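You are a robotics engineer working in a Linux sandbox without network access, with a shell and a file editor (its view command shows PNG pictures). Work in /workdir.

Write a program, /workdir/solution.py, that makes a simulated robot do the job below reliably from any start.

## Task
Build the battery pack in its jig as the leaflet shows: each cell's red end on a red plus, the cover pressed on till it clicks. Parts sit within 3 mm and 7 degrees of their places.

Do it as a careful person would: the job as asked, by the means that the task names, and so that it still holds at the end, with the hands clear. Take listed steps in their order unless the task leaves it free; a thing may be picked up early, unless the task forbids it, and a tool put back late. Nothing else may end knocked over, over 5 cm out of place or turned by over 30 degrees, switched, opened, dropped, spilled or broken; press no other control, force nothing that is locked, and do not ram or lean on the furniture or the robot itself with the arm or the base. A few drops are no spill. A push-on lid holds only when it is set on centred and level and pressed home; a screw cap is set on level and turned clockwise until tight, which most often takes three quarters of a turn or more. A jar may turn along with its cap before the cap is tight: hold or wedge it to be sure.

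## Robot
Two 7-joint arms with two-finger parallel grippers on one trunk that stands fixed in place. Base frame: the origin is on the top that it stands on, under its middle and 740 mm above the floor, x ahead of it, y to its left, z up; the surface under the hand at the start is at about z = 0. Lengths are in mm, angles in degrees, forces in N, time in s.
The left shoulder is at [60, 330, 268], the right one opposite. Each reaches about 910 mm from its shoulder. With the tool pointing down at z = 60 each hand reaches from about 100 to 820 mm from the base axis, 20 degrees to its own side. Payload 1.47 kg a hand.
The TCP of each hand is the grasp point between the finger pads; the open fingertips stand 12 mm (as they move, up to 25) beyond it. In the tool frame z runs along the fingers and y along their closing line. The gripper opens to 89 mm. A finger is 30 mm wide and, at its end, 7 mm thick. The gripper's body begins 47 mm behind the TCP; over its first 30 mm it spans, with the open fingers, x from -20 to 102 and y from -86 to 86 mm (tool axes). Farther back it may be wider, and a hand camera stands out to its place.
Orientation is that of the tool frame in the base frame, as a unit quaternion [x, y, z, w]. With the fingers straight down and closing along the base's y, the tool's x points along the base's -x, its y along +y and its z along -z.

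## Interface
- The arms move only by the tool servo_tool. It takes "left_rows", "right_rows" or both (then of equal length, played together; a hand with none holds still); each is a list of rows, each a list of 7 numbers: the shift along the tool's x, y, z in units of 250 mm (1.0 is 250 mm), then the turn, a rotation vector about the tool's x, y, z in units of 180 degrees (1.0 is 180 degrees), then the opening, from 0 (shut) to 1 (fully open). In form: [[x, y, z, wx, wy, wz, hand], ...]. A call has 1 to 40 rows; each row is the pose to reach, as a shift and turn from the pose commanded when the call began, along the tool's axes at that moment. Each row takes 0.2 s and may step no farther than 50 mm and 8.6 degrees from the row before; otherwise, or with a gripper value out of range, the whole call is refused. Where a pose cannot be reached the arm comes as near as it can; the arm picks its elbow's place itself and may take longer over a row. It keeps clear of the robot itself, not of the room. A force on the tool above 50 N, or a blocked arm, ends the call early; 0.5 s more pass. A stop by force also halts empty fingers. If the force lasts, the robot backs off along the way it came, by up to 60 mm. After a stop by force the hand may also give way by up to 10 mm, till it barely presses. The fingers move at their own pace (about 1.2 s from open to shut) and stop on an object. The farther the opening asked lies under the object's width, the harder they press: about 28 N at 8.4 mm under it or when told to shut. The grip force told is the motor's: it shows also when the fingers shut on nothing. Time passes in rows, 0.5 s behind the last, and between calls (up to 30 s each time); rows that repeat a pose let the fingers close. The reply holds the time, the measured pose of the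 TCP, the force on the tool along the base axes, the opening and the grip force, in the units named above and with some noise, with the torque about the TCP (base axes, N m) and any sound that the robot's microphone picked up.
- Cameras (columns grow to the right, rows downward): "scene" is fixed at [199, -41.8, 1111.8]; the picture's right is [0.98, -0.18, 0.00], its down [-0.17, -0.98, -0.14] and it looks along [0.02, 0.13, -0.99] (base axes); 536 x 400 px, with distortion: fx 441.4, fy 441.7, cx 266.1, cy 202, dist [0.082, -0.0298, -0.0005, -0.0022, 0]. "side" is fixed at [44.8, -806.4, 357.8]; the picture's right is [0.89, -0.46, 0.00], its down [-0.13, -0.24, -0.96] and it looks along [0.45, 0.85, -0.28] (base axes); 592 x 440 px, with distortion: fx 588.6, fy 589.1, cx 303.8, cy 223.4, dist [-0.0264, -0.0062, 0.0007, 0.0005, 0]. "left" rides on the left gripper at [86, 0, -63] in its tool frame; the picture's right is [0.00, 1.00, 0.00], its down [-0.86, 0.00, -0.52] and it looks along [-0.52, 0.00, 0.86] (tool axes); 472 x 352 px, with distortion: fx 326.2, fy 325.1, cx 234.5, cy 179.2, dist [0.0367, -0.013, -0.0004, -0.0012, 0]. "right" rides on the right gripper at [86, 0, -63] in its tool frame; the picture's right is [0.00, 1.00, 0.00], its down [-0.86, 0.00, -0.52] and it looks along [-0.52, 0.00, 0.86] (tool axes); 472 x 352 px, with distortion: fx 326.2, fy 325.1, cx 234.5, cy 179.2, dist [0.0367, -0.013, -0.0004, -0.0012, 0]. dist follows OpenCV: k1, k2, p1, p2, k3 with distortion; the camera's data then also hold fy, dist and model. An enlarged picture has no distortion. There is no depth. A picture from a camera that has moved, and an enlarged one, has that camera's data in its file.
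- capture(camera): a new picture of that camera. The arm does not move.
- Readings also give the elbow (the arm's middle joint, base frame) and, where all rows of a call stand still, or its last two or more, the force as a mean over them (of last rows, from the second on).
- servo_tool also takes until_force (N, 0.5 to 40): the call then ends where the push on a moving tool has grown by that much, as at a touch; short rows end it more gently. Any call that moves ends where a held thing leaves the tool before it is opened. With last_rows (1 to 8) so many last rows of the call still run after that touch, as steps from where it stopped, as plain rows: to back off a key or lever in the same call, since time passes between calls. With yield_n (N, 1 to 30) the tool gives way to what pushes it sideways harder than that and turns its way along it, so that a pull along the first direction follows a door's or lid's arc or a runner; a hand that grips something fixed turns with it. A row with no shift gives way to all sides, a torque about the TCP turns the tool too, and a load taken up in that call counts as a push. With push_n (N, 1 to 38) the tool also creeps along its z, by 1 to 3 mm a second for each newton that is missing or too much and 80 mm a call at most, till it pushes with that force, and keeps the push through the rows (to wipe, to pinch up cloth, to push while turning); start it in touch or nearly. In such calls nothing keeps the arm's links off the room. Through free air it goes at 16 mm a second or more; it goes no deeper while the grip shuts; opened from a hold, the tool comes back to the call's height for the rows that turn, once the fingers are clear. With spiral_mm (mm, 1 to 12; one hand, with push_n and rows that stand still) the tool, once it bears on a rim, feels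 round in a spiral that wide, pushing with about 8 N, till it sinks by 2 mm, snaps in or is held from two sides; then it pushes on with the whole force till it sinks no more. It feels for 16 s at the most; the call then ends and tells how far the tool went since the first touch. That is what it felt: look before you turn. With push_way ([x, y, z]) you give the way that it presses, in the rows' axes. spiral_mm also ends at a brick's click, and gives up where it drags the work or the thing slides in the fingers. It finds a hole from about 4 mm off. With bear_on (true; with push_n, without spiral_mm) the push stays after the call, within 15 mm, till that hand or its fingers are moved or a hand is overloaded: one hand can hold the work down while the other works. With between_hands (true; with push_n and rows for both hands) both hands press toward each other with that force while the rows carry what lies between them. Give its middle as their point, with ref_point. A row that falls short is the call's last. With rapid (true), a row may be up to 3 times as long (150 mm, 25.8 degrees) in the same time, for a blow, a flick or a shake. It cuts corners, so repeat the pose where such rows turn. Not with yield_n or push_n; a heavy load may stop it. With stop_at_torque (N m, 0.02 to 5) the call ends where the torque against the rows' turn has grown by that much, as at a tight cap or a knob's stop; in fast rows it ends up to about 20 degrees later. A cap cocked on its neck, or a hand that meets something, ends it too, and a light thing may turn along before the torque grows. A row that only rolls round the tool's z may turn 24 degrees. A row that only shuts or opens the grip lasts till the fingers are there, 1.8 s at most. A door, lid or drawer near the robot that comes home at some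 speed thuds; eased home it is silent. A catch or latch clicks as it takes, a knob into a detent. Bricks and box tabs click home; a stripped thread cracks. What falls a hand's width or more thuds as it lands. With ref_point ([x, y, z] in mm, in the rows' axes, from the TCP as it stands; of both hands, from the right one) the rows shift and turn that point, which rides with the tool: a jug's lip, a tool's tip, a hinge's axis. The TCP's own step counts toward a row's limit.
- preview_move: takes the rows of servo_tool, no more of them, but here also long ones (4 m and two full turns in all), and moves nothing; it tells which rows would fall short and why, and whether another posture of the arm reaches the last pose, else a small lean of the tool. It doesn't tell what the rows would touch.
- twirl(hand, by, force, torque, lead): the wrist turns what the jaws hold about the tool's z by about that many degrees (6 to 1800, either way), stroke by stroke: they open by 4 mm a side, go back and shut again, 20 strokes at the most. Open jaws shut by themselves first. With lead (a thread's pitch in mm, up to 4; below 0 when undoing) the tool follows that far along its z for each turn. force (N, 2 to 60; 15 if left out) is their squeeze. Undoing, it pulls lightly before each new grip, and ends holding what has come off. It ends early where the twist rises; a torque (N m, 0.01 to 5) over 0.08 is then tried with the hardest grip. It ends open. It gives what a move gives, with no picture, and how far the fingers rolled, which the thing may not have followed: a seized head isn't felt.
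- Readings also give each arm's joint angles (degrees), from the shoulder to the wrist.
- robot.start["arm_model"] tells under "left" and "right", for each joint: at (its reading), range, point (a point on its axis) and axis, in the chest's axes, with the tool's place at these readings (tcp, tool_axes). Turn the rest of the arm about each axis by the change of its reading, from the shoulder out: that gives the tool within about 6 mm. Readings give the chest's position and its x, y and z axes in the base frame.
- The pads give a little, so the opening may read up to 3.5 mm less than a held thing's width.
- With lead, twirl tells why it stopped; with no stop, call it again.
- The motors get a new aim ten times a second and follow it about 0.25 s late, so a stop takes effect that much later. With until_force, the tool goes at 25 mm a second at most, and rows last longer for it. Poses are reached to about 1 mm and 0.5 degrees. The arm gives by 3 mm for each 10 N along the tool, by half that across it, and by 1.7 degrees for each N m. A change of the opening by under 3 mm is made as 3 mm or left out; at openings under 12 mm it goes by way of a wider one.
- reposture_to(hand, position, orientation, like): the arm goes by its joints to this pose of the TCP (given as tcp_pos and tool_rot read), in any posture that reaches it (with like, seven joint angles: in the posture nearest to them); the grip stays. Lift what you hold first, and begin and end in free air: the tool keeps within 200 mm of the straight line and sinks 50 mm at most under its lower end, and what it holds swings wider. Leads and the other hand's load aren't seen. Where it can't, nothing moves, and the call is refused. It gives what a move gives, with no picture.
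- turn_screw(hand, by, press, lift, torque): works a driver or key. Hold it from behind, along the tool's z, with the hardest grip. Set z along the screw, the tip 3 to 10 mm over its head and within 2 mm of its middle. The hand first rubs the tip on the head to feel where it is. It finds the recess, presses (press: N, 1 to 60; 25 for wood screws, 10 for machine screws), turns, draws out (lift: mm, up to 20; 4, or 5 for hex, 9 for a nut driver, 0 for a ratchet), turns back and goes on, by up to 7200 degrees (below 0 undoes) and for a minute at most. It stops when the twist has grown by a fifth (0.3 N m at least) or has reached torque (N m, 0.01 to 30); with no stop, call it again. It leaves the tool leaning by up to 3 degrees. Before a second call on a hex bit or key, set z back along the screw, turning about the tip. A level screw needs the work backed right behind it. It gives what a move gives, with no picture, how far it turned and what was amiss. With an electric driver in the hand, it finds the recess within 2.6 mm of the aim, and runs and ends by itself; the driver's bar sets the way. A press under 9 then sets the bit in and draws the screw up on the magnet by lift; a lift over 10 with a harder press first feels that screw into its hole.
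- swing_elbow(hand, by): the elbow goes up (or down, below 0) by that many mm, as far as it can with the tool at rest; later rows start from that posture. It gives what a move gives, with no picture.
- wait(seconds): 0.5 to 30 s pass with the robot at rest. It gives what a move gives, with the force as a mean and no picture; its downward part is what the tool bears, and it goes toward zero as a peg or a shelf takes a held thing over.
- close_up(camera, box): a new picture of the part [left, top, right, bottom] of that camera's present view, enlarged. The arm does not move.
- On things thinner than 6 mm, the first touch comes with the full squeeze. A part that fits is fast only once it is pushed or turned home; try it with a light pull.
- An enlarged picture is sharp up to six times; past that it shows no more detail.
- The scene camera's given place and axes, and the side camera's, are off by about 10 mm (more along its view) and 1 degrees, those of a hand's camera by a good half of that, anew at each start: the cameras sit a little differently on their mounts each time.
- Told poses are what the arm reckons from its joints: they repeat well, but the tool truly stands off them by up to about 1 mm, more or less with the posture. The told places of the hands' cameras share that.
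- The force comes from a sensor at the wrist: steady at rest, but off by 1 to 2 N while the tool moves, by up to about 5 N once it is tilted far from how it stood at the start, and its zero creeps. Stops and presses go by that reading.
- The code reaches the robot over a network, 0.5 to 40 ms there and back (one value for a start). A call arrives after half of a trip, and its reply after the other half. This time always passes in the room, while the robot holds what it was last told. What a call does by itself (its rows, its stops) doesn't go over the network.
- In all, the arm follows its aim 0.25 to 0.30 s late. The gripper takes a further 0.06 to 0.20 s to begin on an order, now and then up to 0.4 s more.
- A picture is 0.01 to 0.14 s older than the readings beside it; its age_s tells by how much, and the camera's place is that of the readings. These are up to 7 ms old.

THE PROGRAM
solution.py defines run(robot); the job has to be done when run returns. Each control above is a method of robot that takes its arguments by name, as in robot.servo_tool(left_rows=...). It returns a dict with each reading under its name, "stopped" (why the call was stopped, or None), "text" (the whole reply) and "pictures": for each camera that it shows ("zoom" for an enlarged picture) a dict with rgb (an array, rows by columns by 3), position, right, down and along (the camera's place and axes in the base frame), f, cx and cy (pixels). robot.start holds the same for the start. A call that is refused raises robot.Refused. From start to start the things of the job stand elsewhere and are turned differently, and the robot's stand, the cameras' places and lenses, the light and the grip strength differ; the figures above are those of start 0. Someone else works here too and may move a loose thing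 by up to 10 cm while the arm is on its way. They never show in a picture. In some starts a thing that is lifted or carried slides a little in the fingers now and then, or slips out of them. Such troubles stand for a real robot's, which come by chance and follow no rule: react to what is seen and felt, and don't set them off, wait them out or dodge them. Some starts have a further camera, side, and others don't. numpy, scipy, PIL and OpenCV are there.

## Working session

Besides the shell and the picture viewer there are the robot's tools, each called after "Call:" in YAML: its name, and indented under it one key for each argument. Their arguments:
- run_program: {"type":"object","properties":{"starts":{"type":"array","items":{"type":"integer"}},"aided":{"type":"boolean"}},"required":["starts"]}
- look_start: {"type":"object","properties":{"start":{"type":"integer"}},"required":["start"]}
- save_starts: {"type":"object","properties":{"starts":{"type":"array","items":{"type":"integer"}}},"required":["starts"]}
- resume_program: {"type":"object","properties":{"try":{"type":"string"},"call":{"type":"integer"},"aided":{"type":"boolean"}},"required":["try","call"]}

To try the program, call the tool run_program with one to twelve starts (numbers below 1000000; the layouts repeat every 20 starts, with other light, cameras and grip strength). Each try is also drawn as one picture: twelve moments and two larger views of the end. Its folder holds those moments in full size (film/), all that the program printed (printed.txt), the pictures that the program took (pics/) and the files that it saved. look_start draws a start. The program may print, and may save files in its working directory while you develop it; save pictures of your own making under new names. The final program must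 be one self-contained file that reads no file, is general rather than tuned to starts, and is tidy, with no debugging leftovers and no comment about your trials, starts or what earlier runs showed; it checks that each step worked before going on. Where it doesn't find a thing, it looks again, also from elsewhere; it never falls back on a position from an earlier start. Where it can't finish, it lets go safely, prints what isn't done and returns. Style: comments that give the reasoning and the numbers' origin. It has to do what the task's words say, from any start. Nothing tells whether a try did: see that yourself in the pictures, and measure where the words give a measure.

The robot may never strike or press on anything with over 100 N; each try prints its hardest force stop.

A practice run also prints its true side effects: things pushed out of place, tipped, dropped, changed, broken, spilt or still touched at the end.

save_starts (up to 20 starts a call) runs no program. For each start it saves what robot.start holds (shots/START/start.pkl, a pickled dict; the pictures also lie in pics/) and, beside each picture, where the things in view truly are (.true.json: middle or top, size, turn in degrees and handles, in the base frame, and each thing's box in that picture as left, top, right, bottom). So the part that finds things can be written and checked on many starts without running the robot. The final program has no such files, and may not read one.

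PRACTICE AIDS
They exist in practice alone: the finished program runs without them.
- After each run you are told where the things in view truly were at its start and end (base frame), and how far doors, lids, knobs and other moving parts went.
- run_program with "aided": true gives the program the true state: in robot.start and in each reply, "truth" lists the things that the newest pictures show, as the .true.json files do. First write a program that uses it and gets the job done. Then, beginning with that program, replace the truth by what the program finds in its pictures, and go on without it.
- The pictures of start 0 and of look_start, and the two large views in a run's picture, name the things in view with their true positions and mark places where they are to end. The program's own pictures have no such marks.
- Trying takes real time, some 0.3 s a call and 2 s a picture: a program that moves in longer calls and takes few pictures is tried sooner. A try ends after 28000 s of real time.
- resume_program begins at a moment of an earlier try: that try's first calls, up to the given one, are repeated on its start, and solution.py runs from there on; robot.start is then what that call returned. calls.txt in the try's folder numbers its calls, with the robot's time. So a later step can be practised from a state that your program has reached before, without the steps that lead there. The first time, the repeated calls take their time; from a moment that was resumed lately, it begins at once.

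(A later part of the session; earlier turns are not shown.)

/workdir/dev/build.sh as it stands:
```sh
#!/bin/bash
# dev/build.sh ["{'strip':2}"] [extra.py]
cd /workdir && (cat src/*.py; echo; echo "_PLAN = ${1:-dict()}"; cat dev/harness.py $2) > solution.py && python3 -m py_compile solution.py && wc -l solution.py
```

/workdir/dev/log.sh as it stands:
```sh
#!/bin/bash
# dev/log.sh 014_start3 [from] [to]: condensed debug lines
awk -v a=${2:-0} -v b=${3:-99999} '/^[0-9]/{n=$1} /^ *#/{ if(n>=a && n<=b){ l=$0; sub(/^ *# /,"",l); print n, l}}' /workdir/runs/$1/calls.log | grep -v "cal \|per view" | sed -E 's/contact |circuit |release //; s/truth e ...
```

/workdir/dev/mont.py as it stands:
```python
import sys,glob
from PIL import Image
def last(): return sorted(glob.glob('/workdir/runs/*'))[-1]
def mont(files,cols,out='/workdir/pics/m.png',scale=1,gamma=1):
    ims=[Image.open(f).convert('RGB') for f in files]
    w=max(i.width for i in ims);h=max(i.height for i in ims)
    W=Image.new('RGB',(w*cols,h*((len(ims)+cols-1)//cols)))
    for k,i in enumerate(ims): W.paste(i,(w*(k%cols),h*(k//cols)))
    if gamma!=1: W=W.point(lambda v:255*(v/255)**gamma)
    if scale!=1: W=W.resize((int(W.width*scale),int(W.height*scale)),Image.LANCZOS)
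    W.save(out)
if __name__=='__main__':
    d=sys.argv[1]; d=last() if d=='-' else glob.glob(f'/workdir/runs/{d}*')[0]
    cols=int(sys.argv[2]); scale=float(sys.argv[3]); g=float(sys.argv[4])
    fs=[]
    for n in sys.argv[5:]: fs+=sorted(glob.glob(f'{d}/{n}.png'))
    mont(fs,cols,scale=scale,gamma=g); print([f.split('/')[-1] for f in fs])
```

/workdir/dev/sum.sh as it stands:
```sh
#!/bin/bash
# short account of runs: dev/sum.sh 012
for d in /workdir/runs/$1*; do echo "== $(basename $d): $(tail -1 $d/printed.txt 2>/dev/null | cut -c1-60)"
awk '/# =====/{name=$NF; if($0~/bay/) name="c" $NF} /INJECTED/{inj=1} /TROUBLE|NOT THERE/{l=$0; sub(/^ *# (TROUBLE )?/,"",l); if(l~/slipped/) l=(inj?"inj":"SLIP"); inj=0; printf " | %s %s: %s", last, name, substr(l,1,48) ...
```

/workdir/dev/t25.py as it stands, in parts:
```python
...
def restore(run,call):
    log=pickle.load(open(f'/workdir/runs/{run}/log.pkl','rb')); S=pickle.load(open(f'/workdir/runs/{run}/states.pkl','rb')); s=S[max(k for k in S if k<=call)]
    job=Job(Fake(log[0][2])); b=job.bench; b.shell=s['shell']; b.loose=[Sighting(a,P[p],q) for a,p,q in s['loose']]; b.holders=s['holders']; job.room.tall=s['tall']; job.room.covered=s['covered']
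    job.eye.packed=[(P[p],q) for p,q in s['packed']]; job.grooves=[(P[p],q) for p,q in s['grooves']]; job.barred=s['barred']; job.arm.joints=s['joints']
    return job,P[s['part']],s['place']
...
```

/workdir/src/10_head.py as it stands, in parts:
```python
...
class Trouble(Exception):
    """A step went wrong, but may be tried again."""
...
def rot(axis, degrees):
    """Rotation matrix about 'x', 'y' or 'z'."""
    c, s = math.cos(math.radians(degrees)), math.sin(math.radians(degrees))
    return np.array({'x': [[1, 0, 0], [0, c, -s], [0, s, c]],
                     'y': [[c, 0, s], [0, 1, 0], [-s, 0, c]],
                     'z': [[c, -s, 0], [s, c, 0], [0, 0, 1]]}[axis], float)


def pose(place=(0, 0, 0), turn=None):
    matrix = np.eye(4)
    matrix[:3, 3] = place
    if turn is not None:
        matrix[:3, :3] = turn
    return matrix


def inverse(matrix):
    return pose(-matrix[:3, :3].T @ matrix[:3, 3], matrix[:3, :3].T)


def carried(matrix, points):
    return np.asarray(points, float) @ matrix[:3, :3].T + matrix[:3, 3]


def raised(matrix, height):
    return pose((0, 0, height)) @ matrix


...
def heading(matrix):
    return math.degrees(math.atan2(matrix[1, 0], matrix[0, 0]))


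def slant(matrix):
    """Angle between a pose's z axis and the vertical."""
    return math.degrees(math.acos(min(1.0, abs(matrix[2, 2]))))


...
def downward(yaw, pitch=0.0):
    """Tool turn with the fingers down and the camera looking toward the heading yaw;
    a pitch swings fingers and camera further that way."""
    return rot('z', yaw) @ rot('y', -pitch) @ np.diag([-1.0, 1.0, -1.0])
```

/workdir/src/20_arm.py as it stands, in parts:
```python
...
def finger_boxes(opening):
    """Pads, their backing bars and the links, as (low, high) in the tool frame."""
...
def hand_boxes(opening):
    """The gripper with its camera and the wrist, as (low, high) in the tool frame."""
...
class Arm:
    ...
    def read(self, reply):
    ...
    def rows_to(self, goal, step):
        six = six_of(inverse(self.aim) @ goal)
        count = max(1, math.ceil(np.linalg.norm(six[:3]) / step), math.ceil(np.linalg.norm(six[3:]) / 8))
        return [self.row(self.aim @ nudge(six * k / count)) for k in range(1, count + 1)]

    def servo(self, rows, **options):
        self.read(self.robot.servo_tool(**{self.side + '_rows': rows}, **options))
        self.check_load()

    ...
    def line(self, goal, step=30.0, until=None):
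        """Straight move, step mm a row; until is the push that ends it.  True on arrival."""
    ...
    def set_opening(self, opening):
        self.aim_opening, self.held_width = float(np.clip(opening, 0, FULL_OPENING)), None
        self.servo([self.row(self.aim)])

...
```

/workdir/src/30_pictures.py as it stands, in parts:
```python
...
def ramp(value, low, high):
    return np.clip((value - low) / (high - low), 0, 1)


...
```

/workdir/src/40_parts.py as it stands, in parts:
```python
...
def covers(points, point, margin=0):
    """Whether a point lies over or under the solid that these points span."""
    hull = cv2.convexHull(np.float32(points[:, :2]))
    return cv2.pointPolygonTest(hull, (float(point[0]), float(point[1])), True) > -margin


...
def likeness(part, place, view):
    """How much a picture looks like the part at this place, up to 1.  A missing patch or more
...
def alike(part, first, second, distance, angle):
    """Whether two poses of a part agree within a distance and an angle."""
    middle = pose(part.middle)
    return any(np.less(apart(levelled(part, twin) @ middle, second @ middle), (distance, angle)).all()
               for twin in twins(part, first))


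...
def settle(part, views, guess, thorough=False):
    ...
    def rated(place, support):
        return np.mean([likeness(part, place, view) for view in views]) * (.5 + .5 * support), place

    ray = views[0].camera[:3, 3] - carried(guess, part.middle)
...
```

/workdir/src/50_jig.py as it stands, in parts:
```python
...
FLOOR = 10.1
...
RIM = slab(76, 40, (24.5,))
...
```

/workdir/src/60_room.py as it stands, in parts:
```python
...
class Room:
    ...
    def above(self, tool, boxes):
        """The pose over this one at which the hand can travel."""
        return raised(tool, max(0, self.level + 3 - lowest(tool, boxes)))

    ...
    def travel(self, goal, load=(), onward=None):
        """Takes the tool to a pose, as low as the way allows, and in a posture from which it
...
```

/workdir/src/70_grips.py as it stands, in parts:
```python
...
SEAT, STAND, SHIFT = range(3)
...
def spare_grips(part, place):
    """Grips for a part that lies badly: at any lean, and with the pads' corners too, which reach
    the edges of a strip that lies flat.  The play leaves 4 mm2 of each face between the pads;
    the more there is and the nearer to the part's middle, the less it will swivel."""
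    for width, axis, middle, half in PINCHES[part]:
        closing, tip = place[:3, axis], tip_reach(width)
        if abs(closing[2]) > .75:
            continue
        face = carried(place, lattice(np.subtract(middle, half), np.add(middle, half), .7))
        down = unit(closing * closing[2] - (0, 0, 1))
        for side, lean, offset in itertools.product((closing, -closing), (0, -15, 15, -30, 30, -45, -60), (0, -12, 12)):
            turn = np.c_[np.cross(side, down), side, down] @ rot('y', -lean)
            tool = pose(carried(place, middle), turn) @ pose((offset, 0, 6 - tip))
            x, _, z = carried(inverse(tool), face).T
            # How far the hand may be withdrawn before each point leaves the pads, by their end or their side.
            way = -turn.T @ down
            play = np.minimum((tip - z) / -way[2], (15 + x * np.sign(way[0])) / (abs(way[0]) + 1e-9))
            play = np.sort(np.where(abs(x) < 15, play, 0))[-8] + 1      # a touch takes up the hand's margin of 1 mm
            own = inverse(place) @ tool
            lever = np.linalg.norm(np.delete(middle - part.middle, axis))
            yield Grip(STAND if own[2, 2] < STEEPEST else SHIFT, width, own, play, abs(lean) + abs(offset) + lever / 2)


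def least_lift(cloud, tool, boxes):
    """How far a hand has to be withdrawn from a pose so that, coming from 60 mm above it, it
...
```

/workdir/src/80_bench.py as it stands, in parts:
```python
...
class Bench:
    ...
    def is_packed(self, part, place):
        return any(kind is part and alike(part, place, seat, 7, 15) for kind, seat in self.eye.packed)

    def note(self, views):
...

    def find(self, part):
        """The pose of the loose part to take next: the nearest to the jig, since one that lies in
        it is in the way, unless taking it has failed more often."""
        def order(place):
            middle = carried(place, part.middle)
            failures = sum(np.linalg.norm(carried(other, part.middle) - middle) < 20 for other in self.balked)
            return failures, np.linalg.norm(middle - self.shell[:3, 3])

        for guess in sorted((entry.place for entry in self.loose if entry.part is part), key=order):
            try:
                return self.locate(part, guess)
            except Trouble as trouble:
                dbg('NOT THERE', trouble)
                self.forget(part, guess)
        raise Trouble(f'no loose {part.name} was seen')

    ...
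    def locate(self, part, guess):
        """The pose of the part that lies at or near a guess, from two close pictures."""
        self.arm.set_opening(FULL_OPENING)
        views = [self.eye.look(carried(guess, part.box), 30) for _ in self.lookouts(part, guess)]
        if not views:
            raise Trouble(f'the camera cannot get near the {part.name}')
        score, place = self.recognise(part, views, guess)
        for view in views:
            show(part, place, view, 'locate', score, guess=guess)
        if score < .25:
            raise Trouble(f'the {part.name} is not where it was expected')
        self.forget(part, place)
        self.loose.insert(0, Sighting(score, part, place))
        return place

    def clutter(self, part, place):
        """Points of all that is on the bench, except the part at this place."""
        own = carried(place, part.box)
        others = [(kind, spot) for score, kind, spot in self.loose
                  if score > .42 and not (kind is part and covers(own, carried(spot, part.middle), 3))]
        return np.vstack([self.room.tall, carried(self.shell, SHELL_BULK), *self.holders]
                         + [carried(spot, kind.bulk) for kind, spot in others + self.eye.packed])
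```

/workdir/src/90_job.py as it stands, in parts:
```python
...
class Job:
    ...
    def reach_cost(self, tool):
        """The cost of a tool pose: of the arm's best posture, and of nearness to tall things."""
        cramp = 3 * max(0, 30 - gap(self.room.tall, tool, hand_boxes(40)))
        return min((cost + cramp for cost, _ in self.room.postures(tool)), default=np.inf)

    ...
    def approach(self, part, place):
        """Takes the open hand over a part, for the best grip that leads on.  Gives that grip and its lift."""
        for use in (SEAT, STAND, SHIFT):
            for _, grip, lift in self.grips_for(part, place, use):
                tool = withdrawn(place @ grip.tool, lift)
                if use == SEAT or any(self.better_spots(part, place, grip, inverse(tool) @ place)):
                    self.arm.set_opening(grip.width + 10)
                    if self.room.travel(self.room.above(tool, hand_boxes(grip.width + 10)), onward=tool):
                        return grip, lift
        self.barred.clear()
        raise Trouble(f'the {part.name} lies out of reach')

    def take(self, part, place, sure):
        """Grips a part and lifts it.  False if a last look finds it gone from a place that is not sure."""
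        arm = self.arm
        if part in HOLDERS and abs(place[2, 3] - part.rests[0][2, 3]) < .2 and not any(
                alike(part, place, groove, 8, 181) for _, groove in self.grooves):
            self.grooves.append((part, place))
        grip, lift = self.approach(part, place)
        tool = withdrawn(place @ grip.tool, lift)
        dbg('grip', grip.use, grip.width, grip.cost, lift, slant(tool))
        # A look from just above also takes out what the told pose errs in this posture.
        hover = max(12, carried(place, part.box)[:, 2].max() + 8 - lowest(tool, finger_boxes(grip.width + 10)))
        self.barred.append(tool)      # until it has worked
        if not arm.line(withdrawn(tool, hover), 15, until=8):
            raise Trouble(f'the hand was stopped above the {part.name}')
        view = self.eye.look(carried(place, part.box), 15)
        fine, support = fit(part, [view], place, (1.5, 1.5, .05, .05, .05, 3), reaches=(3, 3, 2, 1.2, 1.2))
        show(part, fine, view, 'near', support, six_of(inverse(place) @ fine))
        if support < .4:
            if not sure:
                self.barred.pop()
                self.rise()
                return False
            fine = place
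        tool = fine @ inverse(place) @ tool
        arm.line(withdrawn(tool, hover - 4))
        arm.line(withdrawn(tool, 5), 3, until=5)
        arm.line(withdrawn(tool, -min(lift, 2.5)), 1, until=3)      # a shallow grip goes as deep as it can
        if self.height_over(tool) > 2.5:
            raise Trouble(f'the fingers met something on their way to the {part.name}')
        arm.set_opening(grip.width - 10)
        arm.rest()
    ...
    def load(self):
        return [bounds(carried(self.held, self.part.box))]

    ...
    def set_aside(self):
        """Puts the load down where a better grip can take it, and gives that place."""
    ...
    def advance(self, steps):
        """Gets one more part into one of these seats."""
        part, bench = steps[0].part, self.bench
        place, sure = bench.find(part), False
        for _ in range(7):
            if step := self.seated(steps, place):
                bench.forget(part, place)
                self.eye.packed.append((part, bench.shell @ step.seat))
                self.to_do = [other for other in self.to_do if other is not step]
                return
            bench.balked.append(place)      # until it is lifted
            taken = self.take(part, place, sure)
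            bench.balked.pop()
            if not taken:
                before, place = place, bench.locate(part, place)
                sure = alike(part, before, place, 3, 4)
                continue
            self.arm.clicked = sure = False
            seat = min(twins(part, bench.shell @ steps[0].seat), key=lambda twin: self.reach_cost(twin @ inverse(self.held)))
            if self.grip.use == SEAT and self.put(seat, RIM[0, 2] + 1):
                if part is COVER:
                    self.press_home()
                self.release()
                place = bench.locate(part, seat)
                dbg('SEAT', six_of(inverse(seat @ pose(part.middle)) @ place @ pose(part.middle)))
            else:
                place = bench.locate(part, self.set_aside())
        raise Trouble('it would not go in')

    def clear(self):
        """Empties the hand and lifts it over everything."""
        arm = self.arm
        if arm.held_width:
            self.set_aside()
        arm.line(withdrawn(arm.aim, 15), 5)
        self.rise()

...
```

```bash
cd /workdir && cat > dev/raw.sh <<'EOF'
#!/bin/bash
# dev/raw.sh run from to: calls
awk -v a=$2 -v b=$3 '/^[0-9]/{n=$1} { if(n>=a && n<=b) print }' /workdir/runs/$1/calls.log | sed -E "s/ q \[[^]]*\]//; s/servo //; s/\{'until_force': ([0-9]+)\}/u\1/; s/ t [0-9.]+//; s/, /,/g; s/ +/ /g; s/(\.[0-9]{2})[0-9]+/\1/g" | cut -c1-${W:-130}
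EOF
chmod +x dev/raw.sh; dev/raw.sh 016_start11 240 249; python3 dev/mont.py 016_start11 3 1 0.7 'fit0236*' 'fit0242*'
```

```text
240 u8 [314.4,-80.3,65.2] f [-0.1,0.3,-0.1] w 74.9 0.1 
241 wait {'seconds': 0.5} [314.6,-80.2,65.5] f [0.0,0.3,0.0] w 74.9 0.0 
242 close_u {'box': [110,146,357,330]} 
 # near cell 0.8 [-0.39 0.22 -0.01 0. 0.1 0.95] truth err [-0.1 -0. -0.2] yaw -2.2 tilt 82
243 [315.8,-80.2,61.1] f [-0.1,0.0,0.0] w 74.9 0.0 
244 u5 [316.8,-79.7,51.0] f [0.0,-0.1,0.1] w 74.9 0.0 
245 u3 [317.5,-79.3,46.7] f [-0.5,-0.3,1.3] w 75.2 0.7 stopped in row 8 (right hand): the force on the tool changed by as much as 
246 [312.7,-79.7,48.3] f [-10.9,-1.9,9.5] w 58.1 6.8 
247 wait {'seconds': 0.5} [312.7,-79.7,48.2] f [-10.8,-1.8,9.4] w 57.8 6.7 
248 [311.6,-79.9,49.1] f [-0.1,0.0,0.3] w 75.6 0.2 
 # TROUBLE the fingers did not close on the cell
 # ===== the cell in bay 5
249 [315.4,-80.0,61.3] f [0.2,0.2,-0.3] w 75.6 0.0 
['fit0236_023_locate.png', 'fit0236_024_locate.png', 'fit0242_025_near.png']
```

View /workdir/pics/m.png

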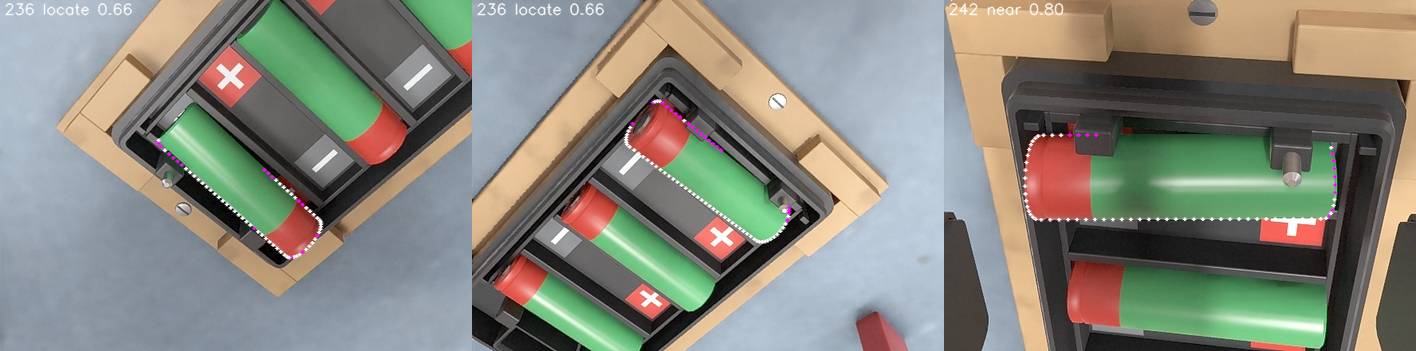

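```bash
cd /workdir && dev/raw.sh 016_start12 519 527; python3 dev/t25.py 016_start12 527; python3 - <<'EOF'
import pickle,numpy as np
S=pickle.load(open('/workdir/runs/016_start12/states.pkl','rb')); s=S[max(k for k in S if k<=527)]
print([(round(a,2),p,q[:3,3].round().tolist()) for a,p,q in s['loose']])
EOF
W=150 dev/log.sh 016_start6 421 592 | grep -v lowered | head -30;  dev/log.sh 016_start6 421 592 | grep lowered | head -14
```

```text
519 wait {'seconds': 0.5} [293.4,-80.0,164.2] f [0.4,-0.5,0.1] w 88.8 0.2 
520 close_u {'box': [54,14,425,291]} 
 # locate circuit board 0.48 truth err [-0.8 0.2 -1.6] yaw 0.8 tilt 0
 # locate circuit board 0.48 truth err [-0.8 0.2 -1.6] yaw 0.8 tilt 0
 # SEAT [ 0.09 -0. -1.6 -0.51 0.04 -0.18]
 # ===== the release button
521 [293.4,-80.0,164.2] f [0.3,-0.5,0.0] w 88.8 0.1 
522 repos [193.2,-93.2,133.5] f [0.6,-0.6,-0.3] w 88.8 0.1 
523 wait {'seconds': 0.5} [193.4,-93.0,133.6] f [0.6,-0.6,-0.1] w 88.8 0.2 
524 close_u {'box': [120,75,347,244]} 
525 repos [204.2,-113.2,133.2] f [0.4,-0.5,-0.1] w 88.8 0.0 
526 wait {'seconds': 0.5} [204.2,-113.1,133.2] f [0.5,-0.5,0.0] w 88.8 0.1 
527 close_u {'box': [122,76,347,244]} 
 # locate release button 0.85 truth err [ 0.1 -1. -4.9] yaw 178.2 tilt 0
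 # locate release button 0.85 truth err [ 0.1 -1. -4.9] yaw 178.2 tilt 0
 # TROUBLE the release button lies out of reach
 # ===== the release button
 [ 194.48 -120.23   41.07 -123.06 -130.06    0.36]
use 0 0 0.0s
use 1 0 0.0s
use 2 16 5.5s
  -65 w 26 slant 1 own 1 head -87 lift 0.0/16.0 [] 0.0s
  -64 w 12 slant 1 own 1 head 3 lift 0.0/16.1 [] 0.0s
  -62 w 26 slant 1 own 1 head 93 lift 0.0/16.0 [] 0.0s
  -59 w 26 slant 1 own 1 head -87 lift 0.0/16.0 [] 0.0s
[(np.float64(0.85), 'release button', [194.0, -120.0, 41.0]), (np.float64(0.66), 'cover', [335.0, -296.0, -0.0]), (np.float64(0.65), 'release button', [193.0, -131.0, 6.0])]
421 TROUBLE it slipped out of the fingers
421 ===== the far strip
443 loose [board 0.71 [486, -455, 6] 5 0] [strip 0.67 [374, 90, 2] -80 90] [strip 0.65 [432, 136, 20] 99 0] [cover 0.60 [324, -285, 21] 115 0] [button
450 locate strip 0.66 E [-1.4 -0.8 -0.] yaw 1.3 tilt 98
455 grip 1 26 77.5 5.30 60.00
458 near strip 0.87 [0.31 -0.07 -0.33 0.01 -0.28 0.07] E [-1. -1. -0.] yaw 1.0 tilt 98
465 hand strip 0.96 [0.08 0.91 0.07 -0.77 0. -0.56] E [-0.7 -1. -0.] yaw 0.6 tilt 98
467 ASIDE
467 spots [(-125, [392.0, 129.0, 4.0], 99, 0), (-87, [273.0, -91.0, 10.0], 99, 0), (-67, [345.0, -79.0, 10.0], -81, 0)]
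480 hand strip 0.71 [0.21 -0.04 0.91 -0.08 -2.76 0.08] E [-0.6 -0.1 0.1] yaw -0.6 tilt 5
529 hand strip 0.98 [0.42 -0.05 0.01 0.08 -1.76 -0.06] E [-1. 0.1 0.2] yaw -0.6 tilt 2
543 locate strip 0.73 E [-0.2 -0.1 0.] yaw 0.0 tilt 0
543 ===== the far strip
550 locate strip 0.65 E [-0.4 -0.6 -0.] yaw -179.8 tilt 0
553 grip 0 2.4 0 0.0 0.00
556 near strip 0.94 [0.17 -0.25 0. 0. 0. -0.] E [-0.2 -0.4 -0.] yaw -179.8 tilt 0
563 hand strip 0.94 [-0.01 0.62 -0. 0.11 -0. -0.2] E [0.4 -0.3 -0.] yaw -179.6 tilt 0
565 INJECTED
566 TROUBLE it slipped out of the fingers
566 ===== the far strip
585 loose [cover 0.72 [325, -286, 21] 115 0] [board 0.69 [488, -455, 6] 5 0] [strip 0.65 [369, -35, 2] -86 90] [button 0.86 [205, -28, 23] 162 0] [but
592 locate strip 0.75 E [0.1 0.8 0.8] yaw 0.7 tilt 74
592 TROUBLE the strip lies out of reach
592 ===== the far strip
483 lowered (0, 0) [0.31 0.04 10.] 0 [0.4 0.2 0.6]
486 lowered (0, 1) [-0.51 1.19 9.9] 0 [0. -0.1 0.5]
489 lowered (0, -1) [-0.24 -0.88 8.5] 0 [0.6 0.5 -0.4]
492 lowered (1, 0) [2.04 0.06 10.4] 0 [0. -0.3 0.6]
495 lowered (-1, 0) [-2.56 0.42 10.4] 0 [0.3 -0.5 0.8]
498 lowered (1, 1) [2.27 1.44 10.4] 0 [0. -0.2 0.5]
501 lowered (-1, -1) [-2.53 -0.6 9.4] 0 [0.4 0.1 0.3]
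504 lowered (1, -1) [2.53 -0.63 9.] 0 [-0.2 0. 0.6]
507 lowered (-1, 1) [-2.78 1.57 10.3] 0 [-0.1 -0.4 0.8]
510 lowered (2, 0) [4.8 0.21 10.5] 0 [-0.1 0. 1.2]
513 lowered (-2, 0) [-4.67 -0.65 9.3] 0 [-0.5 -0.2 0.7]
516 lowered (0, 2) [-0.23 2.26 10.3] 0 [0.1 -0.1 0.4]
519 lowered (0, -2) [-0.19 -1.8 10.1] 0 [0.3 0. 0.7]
532 lowered (0, 0) [-0.32 0.18 0.05] 0 [-0.5 0. 1.3]
```

```bash
cd /workdir && python3 dev/t25.py 016_start6 592; dev/raw.sh 016_start6 821 830; W=150 dev/log.sh 016_start8 497 720 | grep -v "loose\|=====" | head -40; python3 - <<'EOF'
import sys,glob; sys.path.insert(0,'dev'); from mont import mont
g=lambda r,p: sorted(glob.glob(f'runs/{r}/fit{p}*.png'))
mont(g('016_start6','0592')+g('016_start6','0824')+g('016_start8','052')[1:3]+g('016_start8','062')[-1:],3,gamma=.8)
print(g('016_start8','052'),g('016_start8','062'))
EOF
```

```text
 [384.11 -33.02   0.48  56.42 -52.15 -73.26]
use 0 0 0.0s
use 1 0 0.5s
use 2 0 3.7s
821 preview every row is in reach
 # grip 2 32 12.0 8.12 19.81
822 u8 [383.8,-21.2,51.5] f [0.5,-0.4,0.2] w 41.9 0.1 
823 wait {'seconds': 0.5} [383.7,-21.2,51.7] f [0.3,-0.3,0.2] w 41.9 0.1 
824 close_u {'box': [62,92,410,352]} 
 # near contact strip 0.84 [-0.91 0.13 -0.35 0. -0.05 -0.02] truth err [0.2 1.6 1.5] yaw 0.6 tilt 74
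825 [382.9,-20.2,47.8] f [0.3,0.0,0.0] w 41.9 0.1 
826 u5 [379.0,-20.4,36.4] f [0.1,-0.4,0.1] w 41.9 0.1 
827 u3 [377.5,-20.4,31.3] f [0.6,-0.3,0.9] w 41.9 0.5 stopped in row 8 (right hand): the force on the tool changed by as much as w
828 [374.7,-20.5,32.7] f [-4.9,-2.2,6.2] w 23.6 3.5 
829 wait {'seconds': 0.5} [374.7,-20.5,32.7] f [-4.9,-2.1,6.4] w 23.6 3.2 
830 [375.2,-20.8,33.0] f [1.7,-0.1,0.4] w 41.9 0.1 
 # TROUBLE the fingers did not close on the contact strip
 # ===== the far contact strip
497 TROUBLE it slipped out of the fingers
523 locate strip 0.77 E [0.4 -0.9 0.6] yaw 179.9 tilt 90
526 grip 2 26 5.5 7.06 0.00
529 near strip 0.95 [0.44 0.01 -0.61 -0.01 -0.13 -0.] E [0.7 -0.2 0.6] yaw 179.7 tilt 90
535 TROUBLE the fingers did not close on the strip
564 locate strip 0.28 E [-1.6 17. -12.8] yaw -178.7 tilt 0
567 grip 1 2.4 5.0 12.61 2.57
570 near strip 0.93 [0.15 -0.61 -0.03 -0.02 0.03 -0.58] E [-1. 17.3 -12.8] yaw -179.3 tilt 0
577 hand strip 0.0 [0. 0. 0. -0. -0. 0.] E [-1. 17.3 -12.8] yaw -179.3 tilt 2
579 ASIDE
579 spots [(-195, [274.0, -41.0, 10.0], 99, 0), (-192, [274.0, -41.0, 10.0], -81, 0), (-157, [393.0, 178.0, 4.0], 99, 0)]
580 INJECTED
581 TROUBLE it slipped out of the fingers
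610 locate strip 0 E [-2.3 3.8 20.] yaw 179.7 tilt 8
610 NOT THERE the strip is not where it was expected
617 locate strip 0.76 E [0.5 -0.8 0.6] yaw 179.9 tilt 90
620 grip 2 26 5.5 7.06 0.00
623 near strip 0.7 [0.36 0. -0.09 0. -0.19 -0.] E [0.7 -0.7 0.6] yaw 179.7 tilt 90
629 TROUBLE the fingers did not close on the strip
658 locate strip 0 E [-1.1 -4.7 20.] yaw 179.7 tilt 8
658 NOT THERE the strip is not where it was expected
665 locate strip 0.76 E [0.5 -0.8 0.6] yaw 179.9 tilt 90
668 grip 2 19 31.5 9.97 15.00
671 near strip 0.59 [-0.33 0. -0.9 0. -0.66 -0.01] E [-0.1 -0. 0.6] yaw 179.2 tilt 90
677 TROUBLE the fingers did not close on the strip
703 locate strip 0.69 E [0.3 -0.7 0.6] yaw 179.7 tilt 90
706 grip 1 26 47.5 5.52 30.00
709 near strip 0.54 [0.22 -0. -0.58 -0.01 -0.12 -0.01] E [0.3 -0. 0.6] yaw 179.6 tilt 90
716 hand strip 0.38 [-0.26 -0.26 -0.01 -0.21 0. -0.14] E [0.5 0.3 0.7] yaw 179.8 tilt 90
718 ASIDE
718 spots [(-104, [393.0, 178.0, 4.0], 99, 0), (-97, [432.0, 185.0, 4.0], 99, 0)]
['runs/016_start8/fit0523_060_locate.png', 'runs/016_start8/fit0523_061_locate.png', 'runs/016_start8/fit0529_062_near.png'] ['runs/016_start8/fit0623_071_near.png']
```

View /workdir/pics/m.png

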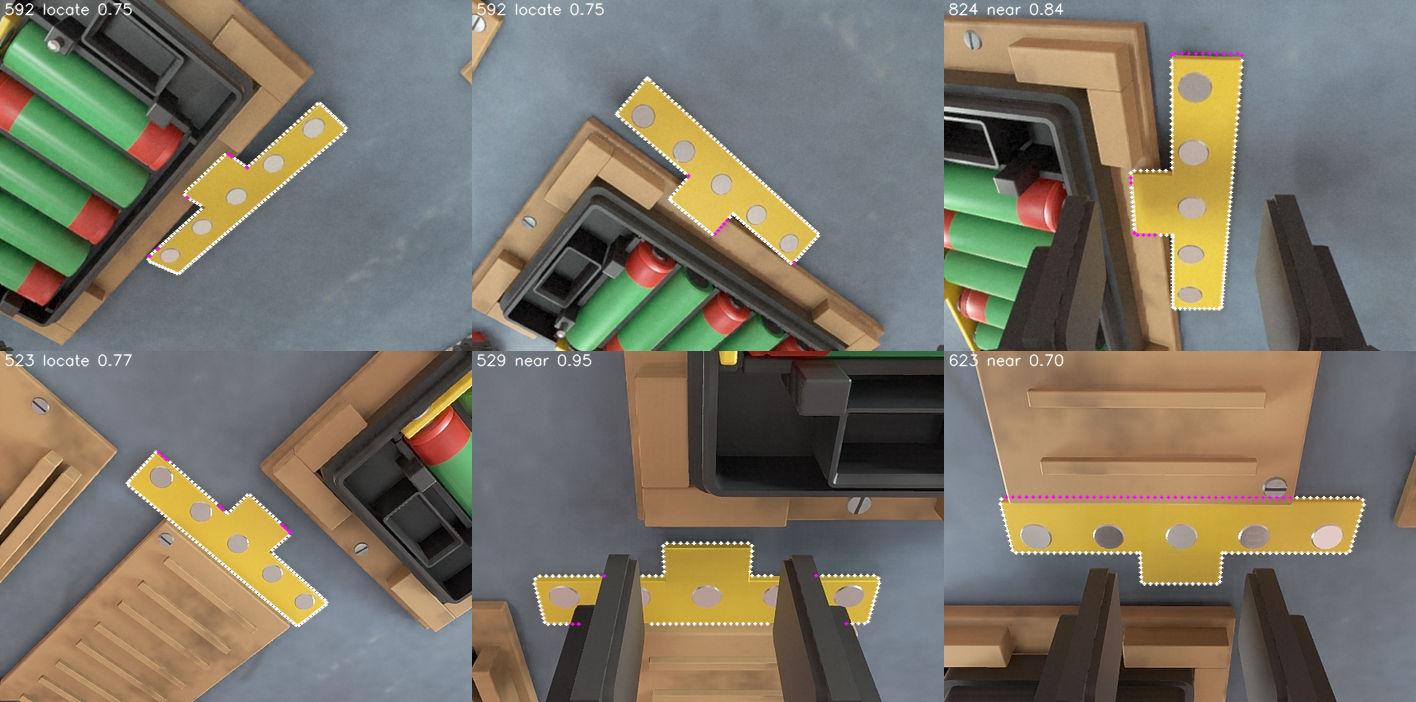

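```bash
cd /workdir && python3 - <<'EOF'
def sub(p,a,b):
    s=open(p).read(); assert s.count(a)==1,(p,a,s.count(a)); open(p,'w').write(s.replace(a,b))
sub('src/70_grips.py','''[-8] + 1      # a touch takes up the hand's margin of 1 mm''','''[-8] + abs(way[0])      # the boxes' margin of 1 mm''')
sub('src/40_parts.py','''        return np.mean([likeness(part, place, view) for view in views]) * (.5 + .5 * support), place
''','''        bottom, rim = min(carried(place, np.vstack(part.solids)), key=lambda point: point[2]), views[0].eye.jig[0]
        floor = FLOOR if rim is not None and covers(rim, bottom) else 0
        possible = ramp(bottom[2] - floor, -14, -3)      # it cannot lie deeper than the fit errs
        return np.mean([likeness(part, place, view) for view in views]) * (.5 + .5 * support) * possible, place
''')
sub('src/80_bench.py','''        return any(kind is part and alike(part, place, seat, 7, 15) for kind, seat in self.eye.packed)
''','''        """Whether about half of a part's bulk would lie where a packed one of its kind is."""
        overlaps = (carried(inverse(seat) @ place, part.bulk) for kind, seat in self.eye.packed if kind is part)
        return any(((points > part.low - 4) & (points < part.high + 4)).all(axis=1).mean() > .45 for points in overlaps)
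''')
s=open('src/80_bench.py').read(); a=s.index('    def find(self'); b=s.index('        for guess in sorted((entry.place')
open('src/80_bench.py','w').write(s[:a]+'''    def failures(self, part, place):
        """How often a part could not be taken from here."""
        middle = carried(place, part.middle)
        return sum(np.linalg.norm(carried(other, part.middle) - middle) < 15 for other in self.balked)

    def find(self, part):
        """The pose of the loose part to take next: one that lies in the jig, since it is in the way,
        or else the nearest of those that have failed least often."""
        def order(place):
            middle = carried(place, part.middle)
            return (not covers(carried(self.shell, RIM), middle), self.failures(part, place),
                    np.linalg.norm(middle - self.shell[:3, 3]))

'''+s[b:])
sub('src/80_bench.py','score < .25:','score < .28:')
sub('src/90_job.py','''        """Takes the open hand over a part, for the best grip that leads on.  Gives that grip and its lift."""
        for use in (SEAT, STAND, SHIFT):
''','''        """Takes the open hand over a part, for the best grip that leads on.  Gives that grip and its lift.
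        A fallen part is dragged clear where there is none, or where three have failed."""
        fallen = slant(place) > 5 or covers(carried(self.bench.shell, RIM), carried(place, part.middle), 20)
        if fallen and self.bench.failures(part, place) % 4 == 0:
            self.drag(part, place)
        for use in (SEAT, STAND, SHIFT):
''')
sub('src/90_job.py','''        self.barred.clear()
        raise Trouble(f'the {part.name} lies out of reach')
''','''        self.barred.clear()
        if fallen:
            self.drag(part, place)
        raise Trouble(f'the {part.name} lies out of reach')

    def drag(self, part, place):
        """Draws a part 40 mm under the shut fingertips, toward the most open ground that it can slide
        to.  Raises Trouble if it was moved, so that it is looked for anew."""
        arm, cloud, own = self.arm, self.bench.clutter(part, place), carried(place, part.bulk)
        length = place[:3, np.argmax(part.high - part.low)]
        options = []
        for along, turn, bearing in itertools.product((0, -20, 20), (0, 180), range(0, 360, 30)):
            tool = pose((own.mean(axis=0) + along * length) * (1, 1, 0), downward(heading(length[:, None]) + turn))
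            tool = raised(tool, least_lift(own, tool, finger_boxes(0)))
            shifts = [pose(rot('z', bearing)[:, 0] * way) for way in (0, 8, 16, 24, 32, 40)]
            if any(least_lift(cloud, shift @ tool, hand_boxes(0)) > 0 for shift in shifts[::2]):
                continue
            gaps = [np.linalg.norm(points - np.clip(points, part.low, part.high), axis=1)
                    for points in (carried(inverse(shift @ place), cloud) for shift in shifts)]
            snags = [(distances < .5).sum() for distances in gaps]
            if max(snags) <= snags[0] + 2:
                options.append((abs(along) / 4 - min(gaps[-1].min(), 30) + snags[-1], tool, shifts[-1] @ tool))
        for _, tool, end in sorted(options, key=lambda option: option[0]):
            if self.reach_cost(tool) + self.reach_cost(end) < np.inf:
                arm.set_opening(0)
                if self.room.travel(self.room.above(tool, hand_boxes(0)), onward=tool):
                    dbg('DRAG', tool[:3, 3], end[:3, 3])
                    arm.line(raised(tool, 8), 10, until=5)
                    arm.line(raised(tool, -6), 1, until=3)
                    arm.servo(arm.rows_to(raised(end, arm.aim[2, 3] - end[2, 3]), 3), push_n=5)
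                    arm.aim = arm.tool
                    raise Trouble(f'the {part.name} had to be dragged clear')
''')
sub('src/90_job.py','''            else:
                place = bench.locate(part, self.set_aside())
''','''            else:
                place = bench.locate(part, self.set_aside())
                if self.grip.use == SEAT:
                    raise Trouble('the way into its seat is blocked')
''')
EOF
cat > dev/t30.py <<'EOF'
exec(open('/workdir/dev/t25.py').read().split('if len(sys.argv)')[0])
job,part,place=restore(sys.argv[1],int(sys.argv[2]))
def dbg(*a): print(*a)
job.arm.set_opening=lambda w:None; job.room.travel=lambda *a,**k:True; job.arm.line=lambda *a,**k:True; job.arm.servo=lambda *a,**k:True
t0=time.time()
try: job.drag(part,place)
except Trouble as t: print(t)
print(carried(place,part.middle),time.time()-t0)
EOF
python3 dev/t30.py 016_start6 592; python3 dev/t30.py 016_start8 523; python3 dev/t25.py 016_start8 523; python3 dev/t27.py 016_start8,016_start12 .9 527,564,610,658
```

```text
DRAG [372.61 -33.96  32.39] [412.61 -33.96  32.39]
the contact strip had to be dragged clear
[369.06 -34.25   5.77] 6.184986591339111
DRAG [327.82 101.85  27.26] [362.46  81.85  27.26]
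the contact strip had to be dragged clear
[328.4   98.12   1.6 ] 5.93583083152771
 [325.93 113.93   1.6   89.8    6.95   6.96]
use 0 0 0.0s
use 1 2 0.4s
  -0 w 26 slant 30 own 60 head 99 lift 5.5/7.1 [] 0.2s
  35 w 26 slant 45 own 45 head 99 lift 5.4/6.8 [] 0.2s
use 2 15 4.0s
  -40 w 26 slant 0 own 90 head -81 lift 7.1/7.2 [(-100, [440.0, 79.0]), (-76, [440.0, 47.0])] 1.0s
  -37 w 26 slant 15 own 75 head -81 lift 5.1/7.0 [(-93, [440.0, 79.0]), (-68, [440.0, 47.0])] 1.0s
  -36 w 26 slant 0 own 90 head 99 lift 7.1/7.2 [(-95, [440.0, 79.0]), (-81, [440.0, 47.0])] 1.0s
  -32 w 26 slant 15 own 75 head 99 lift 5.1/7.0 [(-88, [440.0, 79.0]), (-72, [440.0, 47.0])] 1.0s
016_start8 564 strip 0.28 [329.  99.   2.] E [0.6 0.2 0.6] yaw -180 slant 90/90 3s
016_start8 610 strip 0.00 [343. -26.  46.] E [-2.3  3.8 20. ] yaw 180 slant 0/8 1s
016_start8 658 strip 0.00 [344. -35.  46.] E [-1.1 -4.7 20. ] yaw 180 slant 0/8 1s
016_start12 527 button 0.84 [ 194. -120.   22.] E [ 0.2 -1.1 -0.9] yaw 178 slant 1/0 12s
```

```bash
cd /workdir && python3 - <<'EOF'
def sub(p,a,b):
    s=open(p).read(); assert s.count(a)==1,(p,a,s.count(a)); open(p,'w').write(s.replace(a,b))
sub('src/70_grips.py','''[-8] + abs(way[0])      # the boxes' margin of 1 mm''','''[-8] - .5 + abs(way[0])      # the pads' boxes are 1 mm too wide''')
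EOF
sed -i 's/\/# grip \[12\]\//\/# DRAG\/{printf " (%s DRAG)", last} \/# grip [12]\//' dev/sum.sh
cat > dev/s.sh <<'EOF'
#!/bin/bash
/workdir/dev/sum.sh $1 | sed -E 's/NOT THERE[^|(]*/NT /g; s/the (contact |circuit |release )?(cell|strip|board|button|cover) //g; s/The pack is built.*/OK/; s/the fingers did not close on[^|(]*/NOCLOSE /g; s/had to be dragged[^|(]*/dragged /g' | cut -c1-${W:-700}
EOF
chmod +x dev/s.sh; dev/build.sh "dict(cell=0,strip=4,board=2,button=2,cover=1,p=.7,seed=2)"
```

```text
1706 solution.py
```

Call:
run_program:
  starts: [13,14,17,18,20,36]
  aided: true

```text
start 13: the program ran to its end; ended at 1075 s after 751 calls; force stops 0; side effects: none; picture: runs/017_start13/film.png
truly, at the start (base frame, mm): battery cell middle [295.0, 216.0, 15.0], turned -82.0 degrees; battery cell middle [298.0, 184.0, 15.0], turned -81.0 degrees; battery cell middle [303.0, 151.0, 15.0], turned -81.0 degrees; battery cell middle [308.0, 118.0, 15.0], turned -81.0 degrees; battery cell middle [313.0, 86.0, 15.0], turned -81.0 degrees; contact strip middle [392.0, 130.0, 20.0], turned -81.0 degrees; contact strip middle [432.0, 136.0, 20.0], turned -81.0 degrees; circuit board middle [483.0, -437.0, 7.0], turned 5.0 degrees; release button middle [399.0, 27.0, 23.0], turned 53.0 degrees; battery cover middle [274.0, -316.0, 21.0], turned -128.0 degrees; battery leaflet middle [581.0, -35.0, 133.0], turned -93.0 degrees; battery lower shell middle [308.0, -76.0, 22.0], turned -81.0 degrees
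truly, at the end (base frame, mm): battery cell middle [313.0, -106.0, 19.0], turned 98.0 degrees; battery cell middle [306.0, -63.0, 19.0], turned 99.0 degrees; battery cell middle [317.0, -129.0, 19.0], turned -81.0 degrees; battery cell middle [310.0, -85.0, 19.0], turned -81.0 degrees; battery cell middle [303.0, -40.0, 19.0], turned -81.0 degrees; contact strip middle [346.0, -79.0, 26.0], turned -81.0 degrees; contact strip middle [274.0, -91.0, 26.0], turned 99.0 degrees; circuit board middle [310.0, -85.0, 37.0], turned -81.0 degrees; release button middle [299.0, -16.0, 33.0], turned 99.0 degrees; battery cover middle [308.0, -75.0, 39.0], turned -81.0 degrees; battery lower shell middle [308.0, -75.0, 22.0], turned -81.0 degrees; battery leaflet middle [581.0, -35.0, 133.0], turned -93.0 degrees
The pack is built and its cover has clicked.

start 14: the program ran to its end; ended at 1319 s after 885 calls; force stops 0; side effects: none; picture: runs/017_start14/film.png
truly, at the start (base frame, mm): battery cell middle [292.0, 266.0, 15.0], turned -81.0 degrees; battery cell middle [298.0, 234.0, 15.0], turned -81.0 degrees; battery cell middle [303.0, 201.0, 15.0], turned -81.0 degrees; battery cell middle [308.0, 168.0, 15.0], turned -81.0 degrees; battery cell middle [313.0, 136.0, 15.0], turned -81.0 degrees; contact strip middle [392.0, 180.0, 20.0], turned -81.0 degrees; contact strip middle [432.0, 186.0, 20.0], turned -81.0 degrees; circuit board middle [423.0, 27.0, 7.0], turned 87.0 degrees; release button middle [466.0, -261.0, 23.0], turned 166.0 degrees; battery cover middle [356.0, -227.0, 21.0], turned -81.0 degrees; battery leaflet middle [623.0, -8.0, 133.0], turned -81.0 degrees; battery lower shell middle [308.0, -26.0, 22.0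], turned -81.0 degrees
truly, at the end (base frame, mm): battery cell middle [313.0, -56.0, 19.0], turned 99.0 degrees; battery cell middle [306.0, -13.0, 19.0], turned 99.0 degrees; battery cell middle [317.0, -78.0, 19.0], turned -81.0 degrees; battery cell middle [310.0, -34.0, 19.0], turned -81.0 degrees; battery cell middle [303.0, 9.0, 19.0], turned -81.0 degrees; contact strip middle [344.0, -29.0, 26.0], turned -81.0 degrees; contact strip middle [274.0, -40.0, 26.0], turned 99.0 degrees; circuit board middle [310.0, -34.0, 37.0], turned -81.0 degrees; release button middle [299.0, 34.0, 33.0], turned -80.0 degrees; battery cover middle [308.0, -25.0, 39.0], turned -81.0 degrees; battery lower shell middle [308.0, -25.0, 22.0], turned -81.0 degrees; battery leaflet middle [623.0, -8.0, 133.0], turned -81.0 degrees
The pack is built and its cover has clicked.

start 17: the program ran to its end; ended at 1575 s after 1008 calls; force stops 0; side effects: none; picture: runs/017_start17/film.png
truly, at the start (base frame, mm): battery cell middle [292.0, 216.0, 15.0], turned -81.0 degrees; battery cell middle [298.0, 184.0, 15.0], turned -81.0 degrees; battery cell middle [303.0, 151.0, 15.0], turned -81.0 degrees; battery cell middle [308.0, 118.0, 15.0], turned -81.0 degrees; battery cell middle [313.0, 86.0, 15.0], turned -81.0 degrees; contact strip middle [392.0, 130.0, 20.0], turned -81.0 degrees; contact strip middle [432.0, 136.0, 20.0], turned -81.0 degrees; circuit board middle [505.0, -399.0, 7.0], turned -130.0 degrees; release button middle [435.0, -105.0, 23.0], turned -104.0 degrees; battery cover middle [324.0, -301.0, 21.0], turned -55.0 degrees; battery lower shell middle [308.0, -76.0, 22.0], turned -81.0 degrees; battery leaflet middle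 [617.0, -24.0, 133.0], turned -79.0 degrees
truly, at the end (base frame, mm): battery cell middle [313.0, -106.0, 19.0], turned 99.0 degrees; battery cell middle [306.0, -63.0, 19.0], turned 99.0 degrees; battery cell middle [317.0, -128.0, 19.0], turned -81.0 degrees; battery cell middle [310.0, -85.0, 19.0], turned -81.0 degrees; battery cell middle [303.0, -40.0, 19.0], turned -81.0 degrees; contact strip middle [274.0, -90.0, 26.0], turned 99.0 degrees; contact strip middle [344.0, -79.0, 26.0], turned -81.0 degrees; circuit board middle [310.0, -84.0, 37.0], turned -82.0 degrees; release button middle [299.0, -15.0, 33.0], turned -81.0 degrees; battery cover middle [309.0, -76.0, 39.0], turned -81.0 degrees; battery lower shell middle [309.0, -76.0, 22.0], turned -81.0 degrees; battery leaflet middle [617.0, -24.0, 133.0], turned -79.0 degrees
The pack is built and its cover has clicked.

start 18: the program ran to its end; ended at 1064 s after 736 calls; force stops 0; side effects: none; picture: runs/017_start18/film.png
truly, at the start (base frame, mm): battery cell middle [292.0, 216.0, 15.0], turned -81.0 degrees; battery cell middle [298.0, 184.0, 15.0], turned -81.0 degrees; battery cell middle [303.0, 151.0, 15.0], turned -81.0 degrees; battery cell middle [308.0, 118.0, 15.0], turned -81.0 degrees; battery cell middle [313.0, 86.0, 15.0], turned -81.0 degrees; contact strip middle [392.0, 130.0, 20.0], turned -81.0 degrees; contact strip middle [432.0, 136.0, 20.0], turned -81.0 degrees; circuit board middle [452.0, -97.0, 7.0], turned -88.0 degrees; release button middle [334.0, -213.0, 23.0], turned 144.0 degrees; battery cover middle [267.0, -373.0, 21.0], turned 57.0 degrees; battery leaflet middle [609.0, -95.0, 133.0], turned -89.0 degrees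; battery lower shell middle [308.0, -76.0, 22.0], turned -81.0 degrees
truly, at the end (base frame, mm): battery cell middle [313.0, -106.0, 19.0], turned 99.0 degrees; battery cell middle [306.0, -63.0, 19.0], turned 99.0 degrees; battery cell middle [317.0, -128.0, 19.0], turned -81.0 degrees; battery cell middle [310.0, -84.0, 19.0], turned -81.0 degrees; battery cell middle [303.0, -41.0, 19.0], turned -81.0 degrees; contact strip middle [344.0, -79.0, 26.0], turned -81.0 degrees; contact strip middle [275.0, -90.0, 26.0], turned -81.0 degrees; circuit board middle [310.0, -85.0, 37.0], turned -81.0 degrees; release button middle [298.0, -16.0, 33.0], turned 99.0 degrees; battery cover middle [308.0, -76.0, 39.0], turned -81.0 degrees; battery lower shell middle [308.0, -76.0, 22.0], turned -81.0 degrees; battery leaflet middle [609.0, -95.0, 133.0], turned -89.0 degrees
The pack is built and its cover has clicked.

start 20: the program ran to its end; ended at 1362 s after 917 calls; force stops 0; side effects: none; picture: runs/017_start20/film.png
truly, at the start (base frame, mm): battery cell middle [242.0, 366.0, 15.0], turned -81.0 degrees; battery cell middle [248.0, 334.0, 15.0], turned -81.0 degrees; battery cell middle [253.0, 301.0, 15.0], turned -81.0 degrees; battery cell middle [258.0, 268.0, 15.0], turned -81.0 degrees; battery cell middle [263.0, 236.0, 15.0], turned -81.0 degrees; contact strip middle [342.0, 280.0, 20.0], turned -81.0 degrees; contact strip middle [382.0, 286.0, 20.0], turned -81.0 degrees; circuit board middle [372.0, -216.0, 7.0], turned -4.0 degrees; release button middle [158.0, -62.0, 23.0], turned 113.0 degrees; battery cover middle [142.0, -195.0, 21.0], turned -148.0 degrees; short breaker point middle [399.0, -558.0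, 84.0], turned -81.0 degrees; locking roller middle [406.0, -603.0, 34.0], turned -81.0 degrees; rubber nose cap middle [494.0, -648.0, 9.0], turned -81.0 degrees; locking roller middle [413.0, -645.0, 34.0], turned -81.0 degrees; battery leaflet middle [530.0, 93.0, 133.0], turned -88.0 degrees
truly, at the end (base frame, mm): battery cell middle [267.0, 22.0, 19.0], turned -81.0 degrees; battery cell middle [257.0, 88.0, 19.0], turned -81.0 degrees; battery cell middle [263.0, 44.0, 19.0], turned -81.0 degrees; battery cell middle [261.0, 66.0, 19.0], turned -81.0 degrees; battery cell middle [254.0, 110.0, 19.0], turned -81.0 degrees; contact strip middle [296.0, 72.0, 26.0], turned -81.0 degrees; contact strip middle [224.0, 61.0, 26.0], turned -81.0 degrees; circuit board middle [260.0, 66.0, 37.0], turned -81.0 degrees; release button middle [249.0, 135.0, 33.0], turned 99.0 degrees; battery cover middle [259.0, 75.0, 39.0], turned -81.0 degrees; battery lower shell middle [259.0, 75.0, 22.0], turned -81.0 degrees; battery leaflet middle [530.0, 93.0, 133.0], turned -88.0 degrees
The pack is built and its cover has clicked.

start 36: the program ran to its end; ended at 1269 s after 873 calls; force stops 0; side effects: none; picture: runs/017_start36/film.png
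truly, at the start (base frame, mm): battery cell middle [193.0, 316.0, 15.0], turned -81.0 degrees; battery cell middle [198.0, 284.0, 15.0], turned -81.0 degrees; battery cell middle [203.0, 251.0, 15.0], turned -81.0 degrees; battery cell middle [208.0, 218.0, 15.0], turned -81.0 degrees; battery cell middle [213.0, 186.0, 15.0], turned -81.0 degrees; contact strip middle [292.0, 230.0, 20.0], turned -81.0 degrees; contact strip middle [332.0, 236.0, 20.0], turned -81.0 degrees; circuit board middle [344.0, -204.0, 7.0], turned 84.0 degrees; release button middle [378.0, -332.0, 23.0], turned -117.0 degrees; battery cover middle [150.0, -189.0, 21.0], turned -42.0 degrees; battery leaflet middle [523.0, 46.0, 133.0], turned -84.0 degrees; battery lower shell middle [208.0, 24.0, 22.0], turned -81.0 degrees
truly, at the end (base frame, mm): battery cell middle [213.0, -7.0, 19.0], turned 99.0 degrees; battery cell middle [206.0, 38.0, 19.0], turned 99.0 degrees; battery cell middle [217.0, -29.0, 19.0], turned -81.0 degrees; battery cell middle [210.0, 16.0, 19.0], turned -81.0 degrees; battery cell middle [202.0, 59.0, 19.0], turned -81.0 degrees; contact strip middle [246.0, 21.0, 26.0], turned -81.0 degrees; contact strip middle [174.0, 10.0, 26.0], turned -81.0 degrees; circuit board middle [210.0, 16.0, 37.0], turned -81.0 degrees; release button middle [199.0, 84.0, 33.0], turned 99.0 degrees; battery cover middle [208.0, 24.0, 39.0], turned -81.0 degrees; battery lower shell middle [208.0, 24.0, 22.0], turned -81.0 degrees; battery leaflet middle [523.0, 46.0, 133.0], turned -84.0 degrees
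The pack is built and its cover has clicked.
```

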